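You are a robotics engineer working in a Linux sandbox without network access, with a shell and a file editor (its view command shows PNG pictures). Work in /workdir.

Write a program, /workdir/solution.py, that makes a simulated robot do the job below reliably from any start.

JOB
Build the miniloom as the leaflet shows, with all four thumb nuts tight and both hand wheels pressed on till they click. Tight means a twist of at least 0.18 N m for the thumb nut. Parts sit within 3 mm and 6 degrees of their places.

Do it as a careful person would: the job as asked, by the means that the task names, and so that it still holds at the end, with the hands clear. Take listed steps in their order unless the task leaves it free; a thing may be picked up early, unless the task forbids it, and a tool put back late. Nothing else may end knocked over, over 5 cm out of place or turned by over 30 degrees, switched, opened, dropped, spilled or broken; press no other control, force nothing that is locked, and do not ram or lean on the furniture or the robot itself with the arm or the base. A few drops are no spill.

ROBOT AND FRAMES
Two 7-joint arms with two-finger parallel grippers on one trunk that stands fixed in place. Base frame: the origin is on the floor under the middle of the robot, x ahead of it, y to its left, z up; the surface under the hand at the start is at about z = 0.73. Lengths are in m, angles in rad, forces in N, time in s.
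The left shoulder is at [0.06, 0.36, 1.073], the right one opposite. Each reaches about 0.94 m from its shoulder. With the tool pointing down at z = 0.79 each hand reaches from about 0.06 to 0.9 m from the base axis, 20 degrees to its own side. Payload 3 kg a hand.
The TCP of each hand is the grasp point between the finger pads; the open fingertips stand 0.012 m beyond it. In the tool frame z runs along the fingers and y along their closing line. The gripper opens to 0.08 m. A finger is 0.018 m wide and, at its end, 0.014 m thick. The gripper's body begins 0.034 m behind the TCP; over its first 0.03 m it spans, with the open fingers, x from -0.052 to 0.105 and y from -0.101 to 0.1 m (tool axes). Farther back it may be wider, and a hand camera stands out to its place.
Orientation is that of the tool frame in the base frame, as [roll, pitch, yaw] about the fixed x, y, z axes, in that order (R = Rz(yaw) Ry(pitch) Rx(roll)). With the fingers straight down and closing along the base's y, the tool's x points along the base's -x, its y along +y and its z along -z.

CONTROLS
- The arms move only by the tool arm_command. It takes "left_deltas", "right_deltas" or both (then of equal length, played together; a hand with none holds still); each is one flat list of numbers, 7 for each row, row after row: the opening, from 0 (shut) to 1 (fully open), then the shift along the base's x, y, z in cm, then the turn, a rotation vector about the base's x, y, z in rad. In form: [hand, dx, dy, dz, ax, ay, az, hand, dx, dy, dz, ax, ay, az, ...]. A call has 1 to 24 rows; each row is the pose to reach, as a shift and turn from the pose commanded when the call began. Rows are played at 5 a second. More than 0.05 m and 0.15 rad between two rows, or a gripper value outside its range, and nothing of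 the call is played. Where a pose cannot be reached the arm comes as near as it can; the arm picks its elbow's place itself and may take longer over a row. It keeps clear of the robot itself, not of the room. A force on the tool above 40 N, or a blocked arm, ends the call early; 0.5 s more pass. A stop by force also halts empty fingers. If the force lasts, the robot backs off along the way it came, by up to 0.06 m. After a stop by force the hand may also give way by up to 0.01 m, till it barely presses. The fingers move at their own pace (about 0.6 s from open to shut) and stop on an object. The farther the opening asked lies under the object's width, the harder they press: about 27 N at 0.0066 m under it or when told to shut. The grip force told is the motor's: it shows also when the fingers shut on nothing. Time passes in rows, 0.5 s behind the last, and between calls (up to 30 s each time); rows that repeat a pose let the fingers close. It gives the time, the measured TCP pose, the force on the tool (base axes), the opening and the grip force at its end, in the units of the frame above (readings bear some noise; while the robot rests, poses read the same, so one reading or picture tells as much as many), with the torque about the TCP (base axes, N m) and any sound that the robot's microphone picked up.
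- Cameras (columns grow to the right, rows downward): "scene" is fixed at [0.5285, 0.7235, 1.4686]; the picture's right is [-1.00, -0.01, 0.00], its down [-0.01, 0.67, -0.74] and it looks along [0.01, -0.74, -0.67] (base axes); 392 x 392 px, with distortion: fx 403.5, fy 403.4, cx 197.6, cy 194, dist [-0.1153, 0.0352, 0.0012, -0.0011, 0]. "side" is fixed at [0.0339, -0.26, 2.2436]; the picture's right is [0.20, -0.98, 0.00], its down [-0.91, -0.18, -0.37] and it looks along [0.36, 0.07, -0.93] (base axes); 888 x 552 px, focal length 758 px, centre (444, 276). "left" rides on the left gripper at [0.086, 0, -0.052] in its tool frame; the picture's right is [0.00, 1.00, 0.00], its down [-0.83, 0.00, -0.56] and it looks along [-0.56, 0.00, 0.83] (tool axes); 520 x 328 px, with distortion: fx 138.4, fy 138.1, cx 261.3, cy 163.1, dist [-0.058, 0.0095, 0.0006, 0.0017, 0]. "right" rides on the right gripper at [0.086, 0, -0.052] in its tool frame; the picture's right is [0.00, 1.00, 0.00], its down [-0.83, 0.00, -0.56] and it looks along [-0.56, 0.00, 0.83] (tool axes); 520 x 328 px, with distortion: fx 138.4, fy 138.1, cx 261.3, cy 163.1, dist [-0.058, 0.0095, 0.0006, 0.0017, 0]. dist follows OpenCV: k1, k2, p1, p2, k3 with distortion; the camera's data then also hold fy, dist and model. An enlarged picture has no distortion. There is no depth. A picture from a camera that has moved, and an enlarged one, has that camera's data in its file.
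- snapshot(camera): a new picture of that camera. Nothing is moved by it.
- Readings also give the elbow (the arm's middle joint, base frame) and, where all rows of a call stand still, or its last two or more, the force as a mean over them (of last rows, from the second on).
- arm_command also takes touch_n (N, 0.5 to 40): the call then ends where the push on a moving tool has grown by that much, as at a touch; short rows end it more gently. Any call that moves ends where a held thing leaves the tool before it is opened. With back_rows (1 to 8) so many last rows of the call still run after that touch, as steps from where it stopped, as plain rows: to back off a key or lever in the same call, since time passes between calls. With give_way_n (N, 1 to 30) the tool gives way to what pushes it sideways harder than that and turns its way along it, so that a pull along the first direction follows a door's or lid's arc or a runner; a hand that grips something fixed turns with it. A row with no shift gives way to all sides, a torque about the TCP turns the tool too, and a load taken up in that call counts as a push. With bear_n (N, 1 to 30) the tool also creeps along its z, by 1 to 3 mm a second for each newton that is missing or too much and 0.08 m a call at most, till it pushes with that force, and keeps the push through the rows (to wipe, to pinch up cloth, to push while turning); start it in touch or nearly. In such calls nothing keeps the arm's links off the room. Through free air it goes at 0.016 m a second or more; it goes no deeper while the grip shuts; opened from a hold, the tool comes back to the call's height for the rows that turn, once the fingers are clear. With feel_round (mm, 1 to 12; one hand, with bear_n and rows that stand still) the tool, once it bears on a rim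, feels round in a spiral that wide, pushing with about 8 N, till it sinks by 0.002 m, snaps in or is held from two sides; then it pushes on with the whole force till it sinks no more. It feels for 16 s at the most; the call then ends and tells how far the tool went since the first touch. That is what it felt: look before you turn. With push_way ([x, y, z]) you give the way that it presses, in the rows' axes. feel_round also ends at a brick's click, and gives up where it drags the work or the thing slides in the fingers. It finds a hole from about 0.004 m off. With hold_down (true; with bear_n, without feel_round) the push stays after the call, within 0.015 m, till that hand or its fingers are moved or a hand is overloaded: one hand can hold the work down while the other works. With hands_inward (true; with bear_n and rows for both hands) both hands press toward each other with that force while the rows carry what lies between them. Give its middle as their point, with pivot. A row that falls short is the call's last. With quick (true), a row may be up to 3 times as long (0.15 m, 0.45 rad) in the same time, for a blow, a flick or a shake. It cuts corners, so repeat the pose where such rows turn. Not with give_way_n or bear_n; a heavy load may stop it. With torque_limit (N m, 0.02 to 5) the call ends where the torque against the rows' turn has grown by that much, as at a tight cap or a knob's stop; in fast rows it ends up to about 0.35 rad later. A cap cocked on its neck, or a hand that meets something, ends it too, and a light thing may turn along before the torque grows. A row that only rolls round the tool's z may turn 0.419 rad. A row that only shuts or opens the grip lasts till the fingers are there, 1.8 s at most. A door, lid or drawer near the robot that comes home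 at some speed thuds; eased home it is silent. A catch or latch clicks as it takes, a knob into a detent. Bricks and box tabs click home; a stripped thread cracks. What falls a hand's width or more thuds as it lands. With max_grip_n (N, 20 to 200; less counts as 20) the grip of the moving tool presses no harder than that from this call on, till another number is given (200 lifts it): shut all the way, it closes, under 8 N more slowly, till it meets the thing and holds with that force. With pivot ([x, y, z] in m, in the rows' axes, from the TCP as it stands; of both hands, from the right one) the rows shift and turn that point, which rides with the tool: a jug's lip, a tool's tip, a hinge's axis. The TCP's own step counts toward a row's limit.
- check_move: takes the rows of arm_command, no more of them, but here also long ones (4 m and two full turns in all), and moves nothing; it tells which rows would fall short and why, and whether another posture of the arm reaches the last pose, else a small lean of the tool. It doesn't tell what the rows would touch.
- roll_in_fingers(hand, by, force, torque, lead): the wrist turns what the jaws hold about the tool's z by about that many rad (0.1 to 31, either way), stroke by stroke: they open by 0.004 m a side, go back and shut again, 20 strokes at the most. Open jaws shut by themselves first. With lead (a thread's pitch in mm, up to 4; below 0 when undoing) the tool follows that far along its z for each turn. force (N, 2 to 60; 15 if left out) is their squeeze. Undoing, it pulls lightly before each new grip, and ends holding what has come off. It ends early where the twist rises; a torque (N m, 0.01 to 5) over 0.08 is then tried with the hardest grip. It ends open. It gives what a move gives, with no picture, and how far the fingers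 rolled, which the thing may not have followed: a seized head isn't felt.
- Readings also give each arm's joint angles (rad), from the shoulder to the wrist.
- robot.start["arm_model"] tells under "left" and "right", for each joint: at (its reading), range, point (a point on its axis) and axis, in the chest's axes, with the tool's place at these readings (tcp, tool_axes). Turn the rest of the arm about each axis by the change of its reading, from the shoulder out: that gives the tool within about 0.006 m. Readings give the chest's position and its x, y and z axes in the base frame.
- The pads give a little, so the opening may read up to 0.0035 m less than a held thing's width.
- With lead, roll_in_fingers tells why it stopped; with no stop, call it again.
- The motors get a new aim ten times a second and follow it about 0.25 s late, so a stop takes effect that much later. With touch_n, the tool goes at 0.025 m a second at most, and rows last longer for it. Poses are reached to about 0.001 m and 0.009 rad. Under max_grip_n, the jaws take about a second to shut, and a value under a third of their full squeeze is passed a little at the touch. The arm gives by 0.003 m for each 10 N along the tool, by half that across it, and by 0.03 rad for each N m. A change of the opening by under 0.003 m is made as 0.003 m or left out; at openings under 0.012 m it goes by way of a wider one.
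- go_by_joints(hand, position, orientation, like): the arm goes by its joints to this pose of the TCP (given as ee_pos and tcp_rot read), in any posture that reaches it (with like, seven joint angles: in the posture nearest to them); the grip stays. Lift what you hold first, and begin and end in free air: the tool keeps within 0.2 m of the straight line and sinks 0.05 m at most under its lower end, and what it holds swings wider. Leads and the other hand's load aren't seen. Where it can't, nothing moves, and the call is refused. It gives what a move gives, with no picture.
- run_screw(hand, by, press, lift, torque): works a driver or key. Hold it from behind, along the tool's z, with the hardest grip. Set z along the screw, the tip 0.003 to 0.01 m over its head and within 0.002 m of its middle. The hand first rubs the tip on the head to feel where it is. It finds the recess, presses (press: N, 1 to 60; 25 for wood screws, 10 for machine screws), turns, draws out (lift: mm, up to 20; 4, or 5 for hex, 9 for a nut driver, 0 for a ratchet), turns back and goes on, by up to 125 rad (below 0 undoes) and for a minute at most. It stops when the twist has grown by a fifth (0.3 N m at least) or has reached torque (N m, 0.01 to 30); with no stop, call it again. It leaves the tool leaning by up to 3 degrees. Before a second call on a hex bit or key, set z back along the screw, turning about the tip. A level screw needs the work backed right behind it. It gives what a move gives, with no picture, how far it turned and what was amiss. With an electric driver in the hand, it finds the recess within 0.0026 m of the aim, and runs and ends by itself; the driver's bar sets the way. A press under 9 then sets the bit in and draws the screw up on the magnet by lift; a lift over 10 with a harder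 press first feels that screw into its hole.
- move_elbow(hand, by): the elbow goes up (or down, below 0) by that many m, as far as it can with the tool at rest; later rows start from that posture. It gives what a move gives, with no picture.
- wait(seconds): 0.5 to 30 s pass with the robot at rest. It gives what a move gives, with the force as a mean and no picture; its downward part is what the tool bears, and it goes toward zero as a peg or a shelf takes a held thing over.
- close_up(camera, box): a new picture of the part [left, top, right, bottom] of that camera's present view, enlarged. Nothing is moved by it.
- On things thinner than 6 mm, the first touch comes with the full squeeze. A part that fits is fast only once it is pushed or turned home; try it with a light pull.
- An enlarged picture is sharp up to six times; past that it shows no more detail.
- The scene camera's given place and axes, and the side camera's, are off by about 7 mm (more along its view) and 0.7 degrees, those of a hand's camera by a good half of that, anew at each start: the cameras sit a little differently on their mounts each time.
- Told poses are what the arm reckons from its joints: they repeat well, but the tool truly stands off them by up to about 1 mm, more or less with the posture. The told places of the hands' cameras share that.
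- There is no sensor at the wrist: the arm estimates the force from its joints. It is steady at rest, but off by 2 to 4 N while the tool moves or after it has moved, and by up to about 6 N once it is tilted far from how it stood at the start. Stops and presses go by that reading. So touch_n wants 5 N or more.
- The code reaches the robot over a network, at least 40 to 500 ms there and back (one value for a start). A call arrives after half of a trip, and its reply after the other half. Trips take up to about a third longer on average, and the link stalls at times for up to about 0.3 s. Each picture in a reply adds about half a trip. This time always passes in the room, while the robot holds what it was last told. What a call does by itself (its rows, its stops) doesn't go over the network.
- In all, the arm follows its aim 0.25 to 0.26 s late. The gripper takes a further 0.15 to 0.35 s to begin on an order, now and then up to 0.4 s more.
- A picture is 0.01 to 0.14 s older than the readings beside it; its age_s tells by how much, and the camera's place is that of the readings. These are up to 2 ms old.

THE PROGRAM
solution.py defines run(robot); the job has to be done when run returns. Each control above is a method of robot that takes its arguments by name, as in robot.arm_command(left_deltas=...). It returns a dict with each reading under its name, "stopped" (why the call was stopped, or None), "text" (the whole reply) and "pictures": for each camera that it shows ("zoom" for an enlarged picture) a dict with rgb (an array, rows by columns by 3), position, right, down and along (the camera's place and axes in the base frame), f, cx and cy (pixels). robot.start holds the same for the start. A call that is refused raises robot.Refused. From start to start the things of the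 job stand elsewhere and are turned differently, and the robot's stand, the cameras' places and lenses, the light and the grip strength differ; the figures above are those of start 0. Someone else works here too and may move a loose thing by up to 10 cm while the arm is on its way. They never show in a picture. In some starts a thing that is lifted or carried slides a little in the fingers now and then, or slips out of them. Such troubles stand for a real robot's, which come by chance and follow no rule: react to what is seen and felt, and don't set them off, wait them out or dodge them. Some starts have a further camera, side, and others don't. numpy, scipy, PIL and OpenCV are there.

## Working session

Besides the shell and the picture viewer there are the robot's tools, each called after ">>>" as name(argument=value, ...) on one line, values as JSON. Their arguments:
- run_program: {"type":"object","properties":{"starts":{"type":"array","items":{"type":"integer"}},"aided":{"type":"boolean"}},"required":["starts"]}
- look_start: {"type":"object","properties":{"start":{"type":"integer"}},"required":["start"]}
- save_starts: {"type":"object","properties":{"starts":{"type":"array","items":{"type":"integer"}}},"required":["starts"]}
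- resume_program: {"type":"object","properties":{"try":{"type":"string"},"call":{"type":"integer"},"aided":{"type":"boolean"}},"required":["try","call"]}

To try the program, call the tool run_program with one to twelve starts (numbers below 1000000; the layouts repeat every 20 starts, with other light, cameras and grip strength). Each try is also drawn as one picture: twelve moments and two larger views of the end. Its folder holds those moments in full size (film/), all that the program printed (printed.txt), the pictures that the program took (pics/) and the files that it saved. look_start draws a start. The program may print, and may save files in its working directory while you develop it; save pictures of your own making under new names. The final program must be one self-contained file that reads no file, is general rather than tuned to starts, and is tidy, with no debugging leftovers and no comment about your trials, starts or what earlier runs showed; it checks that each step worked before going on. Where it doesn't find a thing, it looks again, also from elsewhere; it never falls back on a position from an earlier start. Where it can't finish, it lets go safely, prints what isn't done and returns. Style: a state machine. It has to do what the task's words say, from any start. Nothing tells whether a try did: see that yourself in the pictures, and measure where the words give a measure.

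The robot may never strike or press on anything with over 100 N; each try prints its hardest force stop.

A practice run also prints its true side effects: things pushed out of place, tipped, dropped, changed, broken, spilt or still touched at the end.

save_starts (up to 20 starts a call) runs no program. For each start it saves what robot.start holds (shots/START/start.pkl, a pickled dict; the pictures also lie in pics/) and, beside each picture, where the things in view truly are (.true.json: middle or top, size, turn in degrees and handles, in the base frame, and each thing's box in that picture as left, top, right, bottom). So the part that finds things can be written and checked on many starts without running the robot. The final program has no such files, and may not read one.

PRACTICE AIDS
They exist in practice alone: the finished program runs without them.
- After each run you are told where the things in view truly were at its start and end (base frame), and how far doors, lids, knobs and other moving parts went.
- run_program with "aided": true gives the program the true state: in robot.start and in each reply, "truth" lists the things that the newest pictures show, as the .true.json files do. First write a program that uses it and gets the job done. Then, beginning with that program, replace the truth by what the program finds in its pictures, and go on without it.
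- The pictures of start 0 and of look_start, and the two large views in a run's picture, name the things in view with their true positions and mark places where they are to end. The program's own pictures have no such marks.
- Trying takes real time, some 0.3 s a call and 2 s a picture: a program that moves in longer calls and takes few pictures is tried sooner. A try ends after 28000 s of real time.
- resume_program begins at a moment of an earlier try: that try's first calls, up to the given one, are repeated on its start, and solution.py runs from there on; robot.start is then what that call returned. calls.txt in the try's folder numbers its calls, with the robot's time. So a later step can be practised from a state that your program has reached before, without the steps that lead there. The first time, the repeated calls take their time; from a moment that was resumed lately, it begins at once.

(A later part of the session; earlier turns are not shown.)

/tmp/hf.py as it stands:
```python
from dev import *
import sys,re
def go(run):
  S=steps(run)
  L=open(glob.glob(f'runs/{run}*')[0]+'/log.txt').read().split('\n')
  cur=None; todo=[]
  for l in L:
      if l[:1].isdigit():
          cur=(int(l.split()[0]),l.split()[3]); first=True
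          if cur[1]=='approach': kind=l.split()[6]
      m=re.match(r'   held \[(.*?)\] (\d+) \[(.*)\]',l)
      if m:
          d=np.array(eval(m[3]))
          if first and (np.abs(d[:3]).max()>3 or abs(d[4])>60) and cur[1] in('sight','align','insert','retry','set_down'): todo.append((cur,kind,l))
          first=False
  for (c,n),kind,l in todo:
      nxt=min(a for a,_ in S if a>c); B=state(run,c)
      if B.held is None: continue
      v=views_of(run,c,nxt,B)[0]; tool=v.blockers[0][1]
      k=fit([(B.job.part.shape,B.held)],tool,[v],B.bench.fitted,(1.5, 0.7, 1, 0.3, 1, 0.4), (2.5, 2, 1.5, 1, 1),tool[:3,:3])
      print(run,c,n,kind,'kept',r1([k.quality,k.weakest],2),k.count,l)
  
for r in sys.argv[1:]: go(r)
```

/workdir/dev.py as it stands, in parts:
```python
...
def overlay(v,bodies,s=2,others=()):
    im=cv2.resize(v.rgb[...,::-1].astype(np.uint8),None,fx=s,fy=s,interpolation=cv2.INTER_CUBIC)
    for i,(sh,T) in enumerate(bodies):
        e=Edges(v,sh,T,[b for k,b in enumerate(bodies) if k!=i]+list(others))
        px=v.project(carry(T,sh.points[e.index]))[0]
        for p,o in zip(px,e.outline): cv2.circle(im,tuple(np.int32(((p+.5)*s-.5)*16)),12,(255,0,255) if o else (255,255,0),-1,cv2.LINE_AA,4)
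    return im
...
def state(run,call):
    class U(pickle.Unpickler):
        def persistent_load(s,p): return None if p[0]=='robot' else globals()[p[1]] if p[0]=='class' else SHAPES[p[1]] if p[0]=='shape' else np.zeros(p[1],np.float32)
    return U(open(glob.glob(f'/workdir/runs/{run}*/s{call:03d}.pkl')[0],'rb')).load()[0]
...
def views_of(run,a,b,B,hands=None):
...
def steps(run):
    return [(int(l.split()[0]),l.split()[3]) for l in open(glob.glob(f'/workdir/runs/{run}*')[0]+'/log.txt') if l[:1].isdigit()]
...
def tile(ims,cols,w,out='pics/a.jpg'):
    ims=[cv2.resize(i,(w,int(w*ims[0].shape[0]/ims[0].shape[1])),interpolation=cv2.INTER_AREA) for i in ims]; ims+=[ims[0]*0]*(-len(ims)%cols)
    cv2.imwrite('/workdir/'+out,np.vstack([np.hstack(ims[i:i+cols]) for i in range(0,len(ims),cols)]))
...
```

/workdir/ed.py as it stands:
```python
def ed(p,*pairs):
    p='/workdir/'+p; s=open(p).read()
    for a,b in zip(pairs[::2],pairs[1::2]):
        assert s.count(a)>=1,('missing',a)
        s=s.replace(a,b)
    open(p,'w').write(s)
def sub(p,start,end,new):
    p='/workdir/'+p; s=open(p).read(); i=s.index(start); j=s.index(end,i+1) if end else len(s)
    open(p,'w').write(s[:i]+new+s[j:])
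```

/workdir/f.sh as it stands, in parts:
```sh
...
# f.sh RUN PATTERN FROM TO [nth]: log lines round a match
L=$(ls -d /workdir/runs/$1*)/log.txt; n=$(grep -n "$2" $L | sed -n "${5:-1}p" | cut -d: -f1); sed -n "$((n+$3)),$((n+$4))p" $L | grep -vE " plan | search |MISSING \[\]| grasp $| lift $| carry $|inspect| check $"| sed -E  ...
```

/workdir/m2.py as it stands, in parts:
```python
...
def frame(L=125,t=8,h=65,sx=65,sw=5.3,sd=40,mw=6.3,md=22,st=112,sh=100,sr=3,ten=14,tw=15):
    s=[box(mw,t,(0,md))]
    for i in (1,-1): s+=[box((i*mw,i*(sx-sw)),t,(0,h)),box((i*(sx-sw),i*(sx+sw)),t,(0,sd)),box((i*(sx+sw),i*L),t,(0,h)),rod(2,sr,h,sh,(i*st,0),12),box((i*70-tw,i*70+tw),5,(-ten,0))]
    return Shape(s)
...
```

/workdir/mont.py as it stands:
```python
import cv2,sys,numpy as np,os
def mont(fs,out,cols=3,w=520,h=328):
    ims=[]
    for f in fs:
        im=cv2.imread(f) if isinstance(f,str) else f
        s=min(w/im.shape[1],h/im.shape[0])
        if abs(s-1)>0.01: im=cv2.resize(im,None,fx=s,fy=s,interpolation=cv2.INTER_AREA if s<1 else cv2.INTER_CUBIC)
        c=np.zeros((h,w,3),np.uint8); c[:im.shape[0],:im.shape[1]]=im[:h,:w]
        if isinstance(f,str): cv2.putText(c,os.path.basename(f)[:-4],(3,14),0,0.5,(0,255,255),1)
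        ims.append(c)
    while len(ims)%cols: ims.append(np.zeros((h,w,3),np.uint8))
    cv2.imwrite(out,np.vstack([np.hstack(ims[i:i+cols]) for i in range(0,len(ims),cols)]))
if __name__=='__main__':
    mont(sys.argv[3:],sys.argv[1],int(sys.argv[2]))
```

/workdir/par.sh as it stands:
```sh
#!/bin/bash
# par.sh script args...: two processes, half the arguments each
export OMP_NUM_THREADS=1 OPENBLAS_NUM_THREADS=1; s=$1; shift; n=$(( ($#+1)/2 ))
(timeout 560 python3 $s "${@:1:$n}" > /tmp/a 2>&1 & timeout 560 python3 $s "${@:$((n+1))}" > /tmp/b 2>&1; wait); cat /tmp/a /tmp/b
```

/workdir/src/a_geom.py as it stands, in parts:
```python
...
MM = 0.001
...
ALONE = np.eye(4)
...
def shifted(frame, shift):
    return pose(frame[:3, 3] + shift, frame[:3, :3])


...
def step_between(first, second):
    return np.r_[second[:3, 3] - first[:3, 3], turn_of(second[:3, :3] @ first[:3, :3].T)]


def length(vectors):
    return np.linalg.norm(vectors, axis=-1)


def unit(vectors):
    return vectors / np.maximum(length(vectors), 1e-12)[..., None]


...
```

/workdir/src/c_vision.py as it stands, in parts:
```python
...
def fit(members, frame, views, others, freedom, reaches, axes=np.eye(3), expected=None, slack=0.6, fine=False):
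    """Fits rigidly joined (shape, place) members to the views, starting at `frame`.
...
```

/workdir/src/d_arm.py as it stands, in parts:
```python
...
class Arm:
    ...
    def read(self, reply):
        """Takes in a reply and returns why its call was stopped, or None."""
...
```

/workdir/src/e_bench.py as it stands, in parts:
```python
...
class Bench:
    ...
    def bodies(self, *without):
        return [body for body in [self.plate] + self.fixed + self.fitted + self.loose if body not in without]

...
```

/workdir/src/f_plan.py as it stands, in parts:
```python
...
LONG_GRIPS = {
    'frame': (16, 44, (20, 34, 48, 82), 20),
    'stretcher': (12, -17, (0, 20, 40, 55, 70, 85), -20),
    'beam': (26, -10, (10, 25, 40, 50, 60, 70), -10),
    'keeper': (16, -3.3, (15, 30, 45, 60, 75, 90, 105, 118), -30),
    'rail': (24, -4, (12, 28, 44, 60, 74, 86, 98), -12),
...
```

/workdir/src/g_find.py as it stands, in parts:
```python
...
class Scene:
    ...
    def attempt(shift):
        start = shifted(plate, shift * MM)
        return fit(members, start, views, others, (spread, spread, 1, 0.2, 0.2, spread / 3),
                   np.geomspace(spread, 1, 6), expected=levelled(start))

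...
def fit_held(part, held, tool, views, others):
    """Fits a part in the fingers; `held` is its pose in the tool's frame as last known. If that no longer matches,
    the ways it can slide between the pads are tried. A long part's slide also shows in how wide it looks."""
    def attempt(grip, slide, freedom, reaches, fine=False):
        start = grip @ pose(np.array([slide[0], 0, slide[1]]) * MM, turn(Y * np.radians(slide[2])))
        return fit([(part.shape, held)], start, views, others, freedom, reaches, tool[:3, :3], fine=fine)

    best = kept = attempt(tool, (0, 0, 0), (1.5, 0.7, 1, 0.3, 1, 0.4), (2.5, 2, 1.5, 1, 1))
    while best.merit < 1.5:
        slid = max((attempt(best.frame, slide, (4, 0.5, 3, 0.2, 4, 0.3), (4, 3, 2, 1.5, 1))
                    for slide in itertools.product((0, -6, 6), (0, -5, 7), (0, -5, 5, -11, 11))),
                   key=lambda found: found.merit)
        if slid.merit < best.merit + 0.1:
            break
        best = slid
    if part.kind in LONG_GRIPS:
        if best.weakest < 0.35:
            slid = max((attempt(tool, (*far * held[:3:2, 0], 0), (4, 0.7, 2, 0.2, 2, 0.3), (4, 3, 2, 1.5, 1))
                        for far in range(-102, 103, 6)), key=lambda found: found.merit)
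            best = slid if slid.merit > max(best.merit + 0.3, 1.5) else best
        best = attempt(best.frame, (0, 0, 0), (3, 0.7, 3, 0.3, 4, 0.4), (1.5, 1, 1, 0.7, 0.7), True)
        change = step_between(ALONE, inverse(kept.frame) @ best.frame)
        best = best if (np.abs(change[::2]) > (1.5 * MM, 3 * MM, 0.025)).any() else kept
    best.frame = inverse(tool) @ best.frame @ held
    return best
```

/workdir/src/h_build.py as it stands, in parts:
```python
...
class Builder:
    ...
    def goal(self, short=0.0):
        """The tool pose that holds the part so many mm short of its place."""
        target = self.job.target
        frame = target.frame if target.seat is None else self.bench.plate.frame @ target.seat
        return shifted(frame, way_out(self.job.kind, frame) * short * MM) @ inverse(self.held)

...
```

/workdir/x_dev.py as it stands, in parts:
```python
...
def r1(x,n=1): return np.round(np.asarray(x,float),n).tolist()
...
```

```bash
cd /workdir && python3 - <<'E'
from ed import *
ed('src/g_find.py',"""    best = kept = attempt(tool, (0, 0, 0), (1.5, 0.7, 1, 0.3, 1, 0.4), (2.5, 2, 1.5, 1, 1))
    while best.merit < 1.5:
        slid = max((attempt(best.frame, slide, (4, 0.5, 3, 0.2, 4, 0.3), (4, 3, 2, 1.5, 1))
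                    for slide in itertools.product((0, -6, 6), (0, -5, 7), (0, -5, 5, -11, 11))),
                   key=lambda found: found.merit)
        if slid.merit < best.merit + 0.1:
""","""    def worth(found):
        \"\"\"A turn, or a slide up toward the camera, is believed only on good grounds.\"\"\"
        step = step_between(best.frame, found.frame)
        return found.merit - length(step[3:]) - 0.06 * max(step[:3] @ unit(views[0].eye - tool[:3, 3]) / MM, 0)

    best = kept = attempt(tool, (0, 0, 0), (1.5, 0.7, 1, 0.3, 1, 0.4), (2.5, 2, 1.5, 1, 1))
    while best.merit < 1.5:
        slid = max((attempt(best.frame, slide, (4, 0.5, 3, 0.2, 4, 0.3), (4, 3, 2, 1.5, 1))
                    for slide in itertools.product((0, -6, 6), (0, -5, 7), (0, -5, 5, -11, 11))), key=worth)
        if worth(slid) < best.merit + 0.08:
""")
s=open('/tmp/hf.py').read()
s=s.replace("print(run,c,n,kind,'kept',r1([k.quality,k.weakest],2),k.count,l)","k=fit_held(B.job.part,B.held,tool,[v],B.bench.fitted); d=step_between(B.held,k.frame)*1e3; o=np.array(eval(l[l.rindex('['):])); (np.abs(d-o)/(1,1,1,20,20,20)).max()>1.5 and print(run,c,n,kind,l,'NEW',r1([k.quality,k.weakest],2),r1(d))")
open('/tmp/hf.py','w').write(s)
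E
./par.sh /tmp/hf.py $(ls runs | grep -E '^03[34]') 2>&1 | sed 's/, / /g' | sort -k4,4 | cut -c1-170; tail -42 runs/034_start128/log.txt | sed -E 's/, / /g; s/the force on the tool changed by as much.*/touch/' | cut -c1-150
```

```text
033_start115 122 sight beam    held [0.94 0.65] 111 [4.1 0.2 -1.3 0.2 0.6 -2.8] NEW [0.92 0.56] [-1.0 0.2 -0.7 -0.0 6.6 -1.9]
034_start124 151 align beam    held [0.97 0.5] 103 [5.7 0.0 -0.7 0.3 -3.8 1.5] NEW [0.98 0.5] [-0.0 0.0 -0.5 0.0 0.0 1.2]
034_start125 734 retry block    held [0.87 0.84] 82 [-3.6 -0.0 1.5 -0.1 -91.3 0.1] NEW [0.85 0.82] [-2.4 -0.0 0.8 -0.2 -3.6 0.3]
033_start111 856 sight heddle    held [0.75 0.37] 133 [0.1 -0.4 -6.5 -13.2 83.8 2.7] NEW [0.85 0.03] [2.3 -0.3 -3.1 -12.2 3.0 3.6]
033_start111 859 align heddle    held [0.89 0.84] 137 [18.1 0.3 1.5 7.5 -124.6 -7.1] NEW [0.84 0.82] [18.1 -0.0 3.5 5.0 -104.1 -3.6]
034_start147 909 align heddle    held [0.8 0.75] 122 [2.1 0.5 -3.4 1.3 -37.2 -1.7] NEW [0.77 0.76] [0.5 0.3 -3.6 -5.6 -10.6 5.7]
033_start111 204 sight keeper    held [0.78 0.12] 181 [8.3 -1.1 -1.0 -0.2 -6.3 -3.5] NEW [0.97 0.94] [54.7 -1.2 -0.7 0.3 -6.8 -3.6]
033_start111 234 retry keeper    held [0.77 0.52] 195 [-10.3 -1.4 -6.7 2.5 190.0 -14.3] NEW [0.94 0.93] [53.8 -0.1 -6.6 0.1 15.1 2.4]
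033_start111 239 set_down keeper    held [0.83 0.79] 174 [0.3 1.3 -1.9 -2.1 73.3 -18.7] NEW [0.76 0.54] [-12.7 0.1 3.6 5.0 76.4 -8.3]
033_start107 584 set_down nut    held [0.9 0.74] 52 [4.8 0.0 -4.9 -0.0 -90.3 -0.0] NEW [0.76 0.71] [-1.8 -0.0 1.7 0.1 -12.6 -0.1]
033_start119 465 retry nut    held [0.86 0.77] 60 [0.1 -0.1 0.5 -0.0 331.9 0.1] NEW [0.74 0.7] [-6.3 -0.2 5.9 0.1 189.0 0.0]
033_start119 469 set_down nut    held [0.95 0.78] 56 [4.8 0.3 -4.0 -0.7 55.8 0.4] NEW [0.88 0.73] [0.3 0.5 -1.0 -0.6 -6.0 0.3]
034_start120 552 set_down nut    held [0.87 0.85] 57 [5.1 -0.1 -4.2 0.2 44.3 -0.1] NEW [0.86 0.7] [-5.9 -0.3 5.7 0.3 18.8 -0.2]
034_start143 291 sight nut    held [0.9 0.84] 56 [1.2 0.6 -2.1 -0.1 -169.9 -0.0] NEW [0.88 0.79] [-1.1 0.6 -0.6 -0.1 -190.1 -0.0]
034_start143 329 sight nut    held [0.89 0.83] 60 [5.7 0.1 -0.6 -0.1 81.0 0.0] NEW [0.86 0.83] [2.5 0.2 1.3 -0.0 8.1 -0.0]
034_start143 935 retry nut    held [0.94 0.79] 62 [-0.2 0.2 -2.5 0.0 -784.3 -0.1] NEW [0.51 0.45] [0.2 -0.1 0.2 0.0 -0.2 0.0]
034_start147 462 set_down nut    held [0.81 0.73] 60 [7.9 -0.2 -5.3 0.1 125.2 0.1] NEW [0.64 0.63] [0.2 -0.2 0.2 0.1 -2.0 0.1]
033_start110 258 align rail    held [0.65 0.57] 98 [-2.3 2.2 -10.2 -3.5 -116.1 -17.1] NEW [0.66 0.61] [-0.1 0.2 -0.1 0.1 -5.2 0.8]
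034_start123 743 sight wheel    held [0.58 0.43] 96 [5.1 -0.1 -5.1 0.2 -66.5 -0.4] NEW [0.51 0.35] [-0.5 -0.1 -0.3 0.2 -3.6 -0.3]
034_start123 751 align wheel    held [0.7 0.54] 99 [5.2 0.1 -0.1 0.2 154.9 -0.3] NEW [0.7 0.52] [-5.8 -0.0 5.7 0.2 77.2 -0.5]
034_start123 758 insert wheel    held [0.79 0.72] 43 [4.4 -0.4 2.2 0.4 270.4 -0.4] NEW [0.6 0.53] [0.1 -0.2 0.1 0.2 1.3 -0.3]
034_start131 777 sight wheel    held [0.45 0.37] 99 [6.6 -0.1 -5.7 -0.0 78.9 -0.0] NEW [0.31 0.28] [-8.3 0.1 -6.1 -0.0 -6.3 -0.0]
814 t1806 r2805 align short 32.2 err [0.8 0.2 -0.0 -2.4 -8.6 -9.0] F [-1.3 -1.7 1.0] w 36.1
   held [0.99 0.97] 90 [-0.2 0.3 0.2 0.1 2.2 -0.1]
   loom [0.87 0.79] 559 [-7.7 7.7 -0.3 0.0 0.4 16.3]
817 t1811 r2810 insert short 12.0 err [0.7 0.2 0.0 -4.4 0.1 -1.1] F [0.1 -2.3 0.6] w 36.1 q [0.8 0.5 -0.1 1.9 -0.2 0.9 -0.8]
818 t1813 r2817 release short 0.2 err [-0.0 -0.2 0.0 1.6 -1.0 -0.4] F [1.4 -2.5 6.2] w 36.1
820 t1818 r2823 check 
   loom [0.83 0.73] 509 [-7.8 7.9 -0.4 -1.1 -0.3 16.0]
   locate block [0.78 0.98 0.25] [-0.0 0.2 -0.0 -0.0 -0.0 -10.3]
821 t1818 r2824 plan 
821 t1818 r2824 approach == right heddle mid -25 pitch 0 cost 0.6 from [23.0 -402.0 64.0] to [-8.0 8.0 132.0] 
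   reach: left hand out of reach approached as far as the arm can: row 1
826 t1830 r2830 inspect  q [0.1 0.2 -0.3 2.4 0.1 0.6 -0.3]
   locate heddle [0.93 1.0 0.79] [1.5 -1.3 0.1 0.0 -0.0 -2.8]
827 t1830 r2830 grasp 
830 t1838 r2835 lift 
831 t1840 r2837 carry 
831 t1840 r2837 sight short -47.8 err [7.1 -386.7 0.0 -4.9 4.4 -1602.4] F [0.0 -0.7 -2.2] w 7.6
   held [0.85 0.67] 94 [0.2 -0.4 -0.2 -0.3 3.5 1.7]
   loom [0.88 0.83] 432 [-7.6 10.0 -0.1 -0.1 -0.9 0.8]
834 t1846 r2844 align short 99.9 err [0.6 -2.1 0.0 -8.4 6.7 16.3] F [-0.6 -0.2 -1.4] w 7.6
   held [0.89 0.73] 105 [-0.3 -0.3 -0.3 -0.2 3.2 4.5]
   loom [0.84 0.81] 847 [-7.8 10.1 -0.4 0.2 -0.8 1.3]
837 t1851 r2849 insert short 80.9 err [-0.3 -0.3 0.0 0.1 -6.3 -2.8] F [-0.1 0.0 -2.4] w 7.6 q [0.4 0.2 0.1 2.2 -0.0 0.8 -1.1]
839 t1858 r2859 align short 19.4 err [0.4 -0.4 0.0 0.1 2.9 -1.7] F [0.6 -3.0 1.6] w 7.6
   held [0.97 0.77] 113 [0.3 -0.4 -0.3 -0.2 2.7 1.3]
   loom [0.88 0.84] 1313 [-8.0 10.3 -0.6 1.0 0.5 3.2]
842 t1862 r2878 insert short 17.9 err [1.1 -1.8 0.0 5.6 -6.3 5.1] F [-0.4 -6.4 5.1] w 7.6 q [0.5 0.3 0.0 2.2 0.0 0.6 -1.1]
   stop: stopped in row 4 (right hand): touch
      at [-0.0 -2.4 16.3]
   stop: stopped in row 3 (right hand): it sank and bears again or is held from two sides; the commanded pose is now t
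   feel: the right tool went since the first touch: [0.0001 0.0006 -0.0136] | stopped in row 3 (right hand): it sank and bears again or is held from t
      at [0.9 -2.9 0.2]
844 t1868 r2907 release short 0.2 err [0.9 -2.9 0.0 13.6 -6.2 3.0] F [-0.6 0.8 -1.1] w 7.6
846 t1873 r2912 centre 
   loom [0.89 0.82] 521 [-8.3 10.6 -0.5 0.3 1.3 5.3]
847 t1873 r2913 check 
   loom [0.89 0.83] 522 [-8.2 10.6 -0.5 0.2 1.3 5.5]
   locate block [0.69 0.92 0.24] [0.3 -0.1 -0.0 0.0 -0.0 40.3]
   locate block [0.83 0.95 0.51] [0.1 0.3 0.0 -0.0 0.0 -32.2]
   locate heddle [0.78 0.85 0.8] [0.2 -0.8 0.0 -0.0 0.0 1.2]
848 t1873 r2914 plan 
848 t1873 r2914 finish 
```

```bash
cd /workdir && python3 - <<'E'
from ed import *
sub('src/g_find.py',"    def worth(found):","    if part.kind in LONG_GRIPS:\n        if best.weakest","""    def depth_change(found):
        return abs((found.frame - kept.frame)[:3, 3] @ unit(views[0].eye - tool[:3, 3])) / MM

    best = kept = attempt(tool, (0, 0, 0), (1.5, 0.7, 1, 0.3, 1, 0.4), (2.5, 2, 1.5, 1, 1))
    while best.merit < 1.5:
        slid = max((attempt(best.frame, slide, (4, 0.5, 3, 0.2, 4, 0.3), (4, 3, 2, 1.5, 1))
                    for slide in itertools.product((0, -6, 6), (0, -5, 7), (0, -5, 5, -11, 11))),
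                   key=lambda found: found.merit - 0.02 * depth_change(found))
        if slid.merit < best.merit + 0.1:
            break
        best = slid
    doubt = length(step_between(kept.frame, best.frame)[3:]) + 0.05 * depth_change(best)
    best = best if best.merit > kept.merit + 0.1 + min(doubt, 0.35) else kept
""")
E
./par.sh /tmp/hf.py $(ls runs | grep -E '^03[34]') 2>&1 | sed 's/, / /g' | sort -k4,4 | cut -c1-170; ls runs/034_start128 | grep -v '^[os][0-9]'; ls runs/034_start128/film
```

```text
033_start115 122 sight beam    held [0.94 0.65] 111 [4.1 0.2 -1.3 0.2 0.6 -2.8] NEW [0.92 0.56] [-1.0 0.2 -0.7 -0.0 6.6 -1.9]
034_start124 151 align beam    held [0.97 0.5] 103 [5.7 0.0 -0.7 0.3 -3.8 1.5] NEW [0.98 0.5] [-0.0 0.0 -0.5 0.0 0.0 1.2]
033_start111 856 sight heddle    held [0.75 0.37] 133 [0.1 -0.4 -6.5 -13.2 83.8 2.7] NEW [0.85 0.03] [2.3 -0.3 -3.1 -12.2 3.0 3.6]
033_start111 859 align heddle    held [0.89 0.84] 137 [18.1 0.3 1.5 7.5 -124.6 -7.1] NEW [0.84 0.82] [18.1 -0.0 3.5 5.0 -104.1 -3.6]
034_start147 909 align heddle    held [0.8 0.75] 122 [2.1 0.5 -3.4 1.3 -37.2 -1.7] NEW [0.77 0.76] [0.5 0.3 -3.6 -5.6 -10.6 5.7]
033_start111 204 sight keeper    held [0.78 0.12] 181 [8.3 -1.1 -1.0 -0.2 -6.3 -3.5] NEW [0.97 0.94] [54.7 -1.2 -0.7 0.3 -6.8 -3.6]
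033_start111 239 set_down keeper    held [0.83 0.79] 174 [0.3 1.3 -1.9 -2.1 73.3 -18.7] NEW [0.84 0.66] [-7.5 0.1 1.4 -1.0 74.1 -6.1]
033_start107 584 set_down nut    held [0.9 0.74] 52 [4.8 0.0 -4.9 -0.0 -90.3 -0.0] NEW [0.73 0.51] [-0.3 0.0 -0.1 -0.0 1.9 -0.0]
033_start119 469 set_down nut    held [0.95 0.78] 56 [4.8 0.3 -4.0 -0.7 55.8 0.4] NEW [0.85 0.58] [-0.2 0.5 -0.6 -0.5 5.4 0.1]
034_start120 552 set_down nut    held [0.87 0.85] 57 [5.1 -0.1 -4.2 0.2 44.3 -0.1] NEW [0.83 0.59] [0.2 -0.1 -0.2 0.2 0.7 -0.1]
034_start143 329 sight nut    held [0.89 0.83] 60 [5.7 0.1 -0.6 -0.1 81.0 0.0] NEW [0.86 0.83] [2.5 0.2 1.3 -0.0 8.1 -0.0]
034_start143 935 retry nut    held [0.94 0.79] 62 [-0.2 0.2 -2.5 0.0 -784.3 -0.1] NEW [0.96 0.79] [0.6 0.2 -3.2 -0.0 -846.1 -0.1]
034_start147 462 set_down nut    held [0.81 0.73] 60 [7.9 -0.2 -5.3 0.1 125.2 0.1] NEW [0.64 0.63] [0.2 -0.2 0.2 0.1 -2.0 0.1]
033_start110 258 align rail    held [0.65 0.57] 98 [-2.3 2.2 -10.2 -3.5 -116.1 -17.1] NEW [0.66 0.61] [-0.1 0.2 -0.1 0.1 -5.2 0.8]
034_start123 743 sight wheel    held [0.58 0.43] 96 [5.1 -0.1 -5.1 0.2 -66.5 -0.4] NEW [0.51 0.35] [-0.5 -0.1 -0.3 0.2 -3.6 -0.3]
034_start123 751 align wheel    held [0.7 0.54] 99 [5.2 0.1 -0.1 0.2 154.9 -0.3] NEW [0.59 0.43] [0.1 0.0 0.1 0.1 -0.6 -0.1]
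034_start131 777 sight wheel    held [0.45 0.37] 99 [6.6 -0.1 -5.7 -0.0 78.9 -0.0] NEW [0.28 0.19] [-0.5 0.0 -0.5 -0.0 -0.3 -0.0]
calls.txt
film
film.png
log.txt
looks.pkl
pics
printed.txt
solution.py
00_0s.png
01_59s.png
02_120s.png
03_206s.png
04_298s.png
05_463s.png
06_639s.png
07_926s.png
08_1087s.png
09_1343s.png
10_1572s.png
11_1879s.png
```

```bash
cd /workdir && cat src/c_vision.py | sed -n 60,195p; grep -n "heddle" src/b_kit.py; n=$(grep -n "    def locate" src/g_find.py | cut -d: -f1); sed -n "$n,$((n+16))p" src/g_find.py
```

```text
            free[free] = ~shape.hides(carry(into, self.eye), carry(into, points[free]), 0.5 * MM)
        return free


def sample(image, pixels):
    pixels = np.asarray(pixels, np.float32)
    return cv2.remap(image, pixels[..., 0], pixels[..., 1], cv2.INTER_LINEAR, borderMode=cv2.BORDER_REPLICATE)


class Edges:
    """The edge points of one body that one view shows, to be matched with the picture."""

    def __init__(self, view, shape, frame, others):
        self.view, self.shape = view, shape
        index, outline = shape.edges_seen_from(carry(inverse(frame), view.eye))
        points = carry(frame, shape.points[index])
        keep = view.project(points)[1]
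        keep[keep] = view.unhidden(points[keep], others)
        self.index, self.outline = index[keep], outline[keep]

    def match(self, frame, reach):
        """For each point: its place, the way across its edge, how far off (m) the picture's
        edge lies that way, the size of a pixel there, and the edge's strength."""
        view = self.view
        points = carry(frame, self.shape.points[self.index])
        tangents = self.shape.tangents[self.index] @ frame[:3, :3].T
        across = unit(np.cross(tangents, points - view.eye))
        pixels = view.project(points)[0]
        along = unit(view.project(points + 1e-4 * tangents)[0] - pixels)
        normal = along[:, ::-1] * (1, -1)
        scale = ((view.project(points + 1e-4 * across)[0] - pixels) * normal).sum(1) / 1e-4
        normal, scale = normal * np.sign(scale)[:, None], np.maximum(np.abs(scale), 1)
        span = np.clip(reach * scale, 2, 40)
        steps = np.arange(-np.ceil(span.max()) - 2, np.ceil(span.max()) + 3)
        line = pixels[:, None] + steps[None, :, None] * normal[:, None]
        profile = sum(sample(view.contrast, line + side * along[:, None]) for side in (-1.0, 0.0, 1.0)) / 3
        slope = length(profile[:, 2:] - profile[:, :-2])
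        slope /= profile[:, :, 0].mean(1, keepdims=True) + 40
        before, middle, after, steps = slope[:, :-2], slope[:, 1:-1], slope[:, 2:], steps[2:-2]
        peaks = (middle >= before) & (middle > after) & (np.abs(steps) <= span[:, None])
        best = np.argmax(peaks * np.sqrt(middle) * np.exp(-(steps / span[:, None]) ** 2), 1)
        pick = np.arange(len(best)), best
        bend = np.minimum(before[pick] + after[pick] - 2 * middle[pick], -1e-9)
        offset = steps[best] + np.clip(0.5 * (before[pick] - after[pick]) / bend, -0.5, 0.5)
        return points, across, offset / scale, 1 / scale, middle[pick] * peaks[pick]

    def equations(self, frame, reach, fine=False):
        """Points, ways across, misses and their weights. `fine` takes the shape's sizes to be exact."""
        points, across, miss, pixel, strength = self.match(frame, reach)
        trust = np.clip(strength / 0.1 - 0.2, 0, 1) * np.where(self.outline, 1, 0.3)
        doubt = np.hypot(0.3 * pixel, 0.04 * MM) if fine else np.hypot(pixel, 0.5 * MM)
        return points, across, miss, trust / doubt ** 2


def robust_step(rows, miss, weight, scale, stiffness, strayed):
    """A least-squares step that sheds outliers; a prior pulls back what has strayed."""
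    step = np.zeros(rows.shape[1])
    for width in (2 * scale, scale, scale, scale):
        share = weight / (1 + ((miss - rows @ step) / width) ** 2) ** 2
        weighted = rows * share[:, None]
        step = np.linalg.solve(weighted.T @ rows + np.diag(stiffness), weighted.T @ miss - stiffness * strayed)
    return step


class Fit:
    """The outcome of fitting shapes to pictures. `quality` is the share of their outline
    that the pictures confirm, `weakest` that share for the worst confirmed direction."""

    def __init__(self, frame, matches, slack):
        self.frame, self.quality, self.weakest, self.count = frame, 0.0, 0.0, 0
        if not matches:
            return
        _, across, miss, pixel, strength = (np.concatenate(column) for column in zip(*matches))
        self.count = len(miss)
        if self.count < 10:
            return
        good = np.clip(strength / 0.06 - 0.5, 0, 1) * np.exp(-(miss / (slack * MM + 0.6 * pixel)) ** 4)
        self.quality = good.mean()
        bearing = (across @ frame[:3, :3]) ** 2
        self.weakest = ((good @ bearing + 0.3) / (bearing.sum(0) + 0.6)).min()

    @property
    def merit(self):
        return self.quality + self.weakest


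def fit(members, frame, views, others, freedom, reaches, axes=np.eye(3), expected=None, slack=0.6, fine=False):
    """Fits rigidly joined (shape, place) members to the views, starting at `frame`.
    `freedom` is the spread allowed (3 x mm, 3 x degrees, along `axes`) about `expected`;
    `reaches` are the search widths (mm), round by round; `slack` (mm) is how far off an edge still counts."""
    expected = frame if expected is None else expected
    stiffness = 1 / np.r_[np.array(freedom[:3]) * MM, np.radians(freedom[3:])] ** 2
    both = np.kron(np.eye(2), axes)

    def gather():
        placed = [(shape, frame @ place) for shape, place in members]
        found = [(Edges(view, *placed[i], placed[:i] + placed[i + 1:] + list(others)), members[i][1])
                 for view in views for i in range(len(members))]
        return [(edges, place) for edges, place in found if len(edges.index)]

    seen, seen_at = gather(), frame
    for reach in reaches:
        if not seen:
            break
        points, across, miss, weight = (np.concatenate(column) for column in zip(
            *[edges.equations(frame @ place, reach * MM, fine) for edges, place in seen]))
        rows = np.hstack([across, np.cross(points - frame[:3, 3], across)]) @ both
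        step = robust_step(rows, miss, 0.3 * weight, max(0.4 * reach, 0.5) * MM, stiffness,
                           step_between(expected, frame) @ both)
        frame = nudged(frame, both @ step)
        if length(step_between(seen_at, frame) * (1, 1, 1, 0.05, 0.05, 0.05)) > 3 * MM:
            seen, seen_at = gather(), frame
    return Fit(frame, [[column[edges.outline] for column in edges.match(frame @ place, (1.4 + slack) * MM)]
                       for edges, place in seen], slack)


def fit_mount(views, plate):
    """Finds how a hand's camera truly sits, and the plate, from views with the wrist turned.
    Returns how well the worst view agrees, the mount and the plate."""
    mount, expected = np.eye(4), plate
    stiffness = 1 / np.array([0.02, 0.02, 1e-5, 1e-5, 1e-5, 0.1] + [0.004] * 3 + [0.007] * 3) ** 2
    for reach in np.geomspace(22, 1.5, 14):
        rows, misses, weights = [], [], []
        for view in views:
            view.remount(mount)
            points, across, miss, weight = Edges(view, SHAPES['base'], plate, ()).equations(plate, reach * MM)
            told = view.told[:3, :3]
            rows.append(np.hstack([across, np.cross(points - plate[:3, 3], across),
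                                   -across @ told, -np.cross(points - view.eye, across) @ told]))
            misses.append(miss)
            weights.append(weight)
        step = robust_step(np.vstack(rows), np.concatenate(misses), 0.1 * np.concatenate(weights),
                           0.5 * reach * MM, stiffness,
                           np.r_[step_between(expected, plate), step_between(np.eye(4), mount)])
        plate, mount = nudged(plate, step[:6]), nudged(mount, step[6:])
    return min(fit([(SHAPES['base'], ALONE)], plate, [view], (), [1] * 6, ()).quality for view in views), mount, plate
37:    'heddle': Shape([box(102, 4, (-18, 0)), box(79, 1, (-70, -18)), box(81, 4, (-82, -70))]),
42:    'heddle rest': Shape([box(40, (s * 4.4, s * 12.4), (0, 16)) for s in BOTH]),
50:RESTS = [('stretcher rest', at(25, 403, -PLATE)), ('heddle rest', at(25, -403, -PLATE))]
55:RESTING = [('heddle', at(25, -403, 64)), ('stretcher', at(25, 403, 12))]
69:    'heddle': [at(0, 0, 132, 90)],
74:           'wheel': (13,), 'block': (9,), 'heddle': (78, 14)}
89:    'heddle': ((0.25, -0.04, 0.22), (0.07, 0.12, 0.30)),
    def locate(self, kind, frame, spread):
        """Fits a part near `frame`, within `spread` mm. If it lies level, or is seen from one side only,
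        just its place and turn on the table are fitted."""
        planar = np.abs(frame[2, :3]).max() > 0.9999 or len(self.views) < 3
        axes = np.eye(3) if planar else frame[:3, :3]
        reach = np.ptp(carry(frame, SHAPES[kind].corners) @ axes, axis=0) / 2
        swing = np.degrees(1.5 * spread * MM / np.sqrt(reach @ reach - reach ** 2))
        freedom = np.r_[spread, spread, spread, swing] * ((1, 1, 0.1, 1e-3, 1e-3, 1) if planar else 1)
        found = fit([(SHAPES[kind], ALONE)], frame, self.nearest(frame[:3, 3]), self.known, freedom,
                    np.geomspace(0.8 * spread, 1.5, 5 if planar else 8), axes, slack=0.6 if len(self.views) < 3 else 1.2)
        collar_up = kind == 'nut' and found.frame[2, 2] < -0.9
        return Sighting(found, self.support(kind, found.frame), FAINT_EDGES * collar_up)

    def at_rest(self, kind, frame, spread):
        """A sighting near `frame`, laid flat if it nearly is. It is the less sure the more it floats or sinks in."""
        sighting = self.locate(kind, frame, spread)
        flat = settled(kind, sighting.frame)
```

```bash
cd /workdir; cat > /tmp/hc.py <<'E'
from dev import *
ims=[]
for run in ['034_start%d'%n for n in (128,127,147,121,122,124,125,126,131)]+['033_start111']+['029_start%d'%n for n in (60,68,77,78)]:
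    S=steps(run); c=S[-1][0]; B=state(run,c); h=B.bench.fitted[-1]
    r=[a for a,n in S if n=='release'][-1]; B0=state(run,r)
    v=views_of(run,r,c,B)[0]
    along=h.frame[:3,0]*np.sign(h.frame[1,0])
    tool_off=(B0.arm.pose-B0.goal())[:3,3]@along/MM
    out=[]
    for d in np.arange(-4,4.1,1):
        F=fit([(h.shape,ALONE)],shifted(h.frame,d*MM*along),[v],B.bench.bodies(h),(1,1,0.3,.01,.01,.3),(1.2,1,1))
        out.append(f'{(F.frame-h.frame)[:3,3]@along/MM:.1f}:{F.weakest:.2f}')
    print(run,'tool %.1f'%tool_off,' '.join(out))
    if len(ims)<2: ims.append(overlay(v,[tuple(h)],2,B.bench.bodies(h)))
tile(ims,1,1000)
E
python3 /tmp/hc.py
```

```text
034_start128 tool -2.9 -3.8:0.62 -3.4:0.76 -2.0:0.28 -1.0:0.74 -0.2:0.61 0.9:0.19 2.0:0.12 3.0:0.09 4.0:0.18
034_start127 tool 0.1 -3.7:0.12 -3.1:0.12 -2.0:0.03 -1.0:0.02 0.5:0.47 1.0:0.58 1.8:0.65 3.0:0.43 3.9:0.77
034_start147 tool 0.3 -4.0:0.13 -3.0:0.06 -2.0:0.05 -1.0:0.26 0.1:0.82 0.9:0.76 1.9:0.27 3.0:0.21 4.0:0.09
034_start121 tool 0.9 -3.8:0.14 -3.1:0.13 -1.7:0.13 -1.2:0.13 0.5:0.50 0.9:0.67 2.0:0.90 2.7:0.92 3.7:0.87
034_start122 tool -0.3 -4.2:0.15 -3.0:0.08 -2.1:0.06 -0.7:0.23 -0.2:0.25 1.0:0.35 1.8:0.73 2.9:0.44 3.9:0.55
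034_start124 tool -0.5 -3.9:0.06 -2.8:0.16 -2.3:0.26 -0.4:0.87 -0.1:0.89 0.4:0.89 1.7:0.41 2.8:0.36 3.8:0.43
034_start125 tool -0.3 -4.3:0.15 -2.9:0.09 -1.7:0.17 -1.3:0.20 0.2:0.74 0.6:0.83 1.8:0.34 2.8:0.28 3.8:0.59
034_start126 tool -2.8 -3.4:0.60 -3.1:0.68 -2.5:0.81 -1.2:0.42 -0.3:0.39 0.8:0.35 1.8:0.26 2.8:0.20 3.8:0.13
034_start131 tool 0.3 -3.7:0.16 -3.3:0.16 -2.0:0.16 -1.0:0.18 0.4:0.75 0.8:0.81 2.1:0.52 2.6:0.87 3.8:0.66
033_start111 tool -2.4 -4.0:0.05 -3.0:0.05 -2.0:0.05 -1.0:0.05 0.0:0.05 1.0:0.07 2.3:0.73 2.6:0.82 4.0:0.25
029_start60 tool -2.1 -3.6:0.55 -3.3:0.65 -2.2:0.46 -1.2:0.37 -0.2:0.36 0.8:0.30 1.8:0.24 2.9:0.16 3.9:0.14
029_start68 tool -2.8 -3.7:0.44 -3.3:0.64 -2.1:0.42 -1.1:0.36 -0.1:0.31 0.9:0.26 1.9:0.19 2.9:0.14 3.9:0.13
029_start77 tool 2.7 -3.9:0.70 -3.1:0.81 -2.1:0.37 -1.1:0.35 -0.1:0.34 0.9:0.22 1.9:0.17 2.9:0.17 3.9:0.55
029_start78 tool -1.8 -3.4:0.44 -2.8:0.64 -2.6:0.70 -1.3:0.46 -0.3:0.44 0.8:0.40 1.8:0.31 2.8:0.17 3.8:0.12
```

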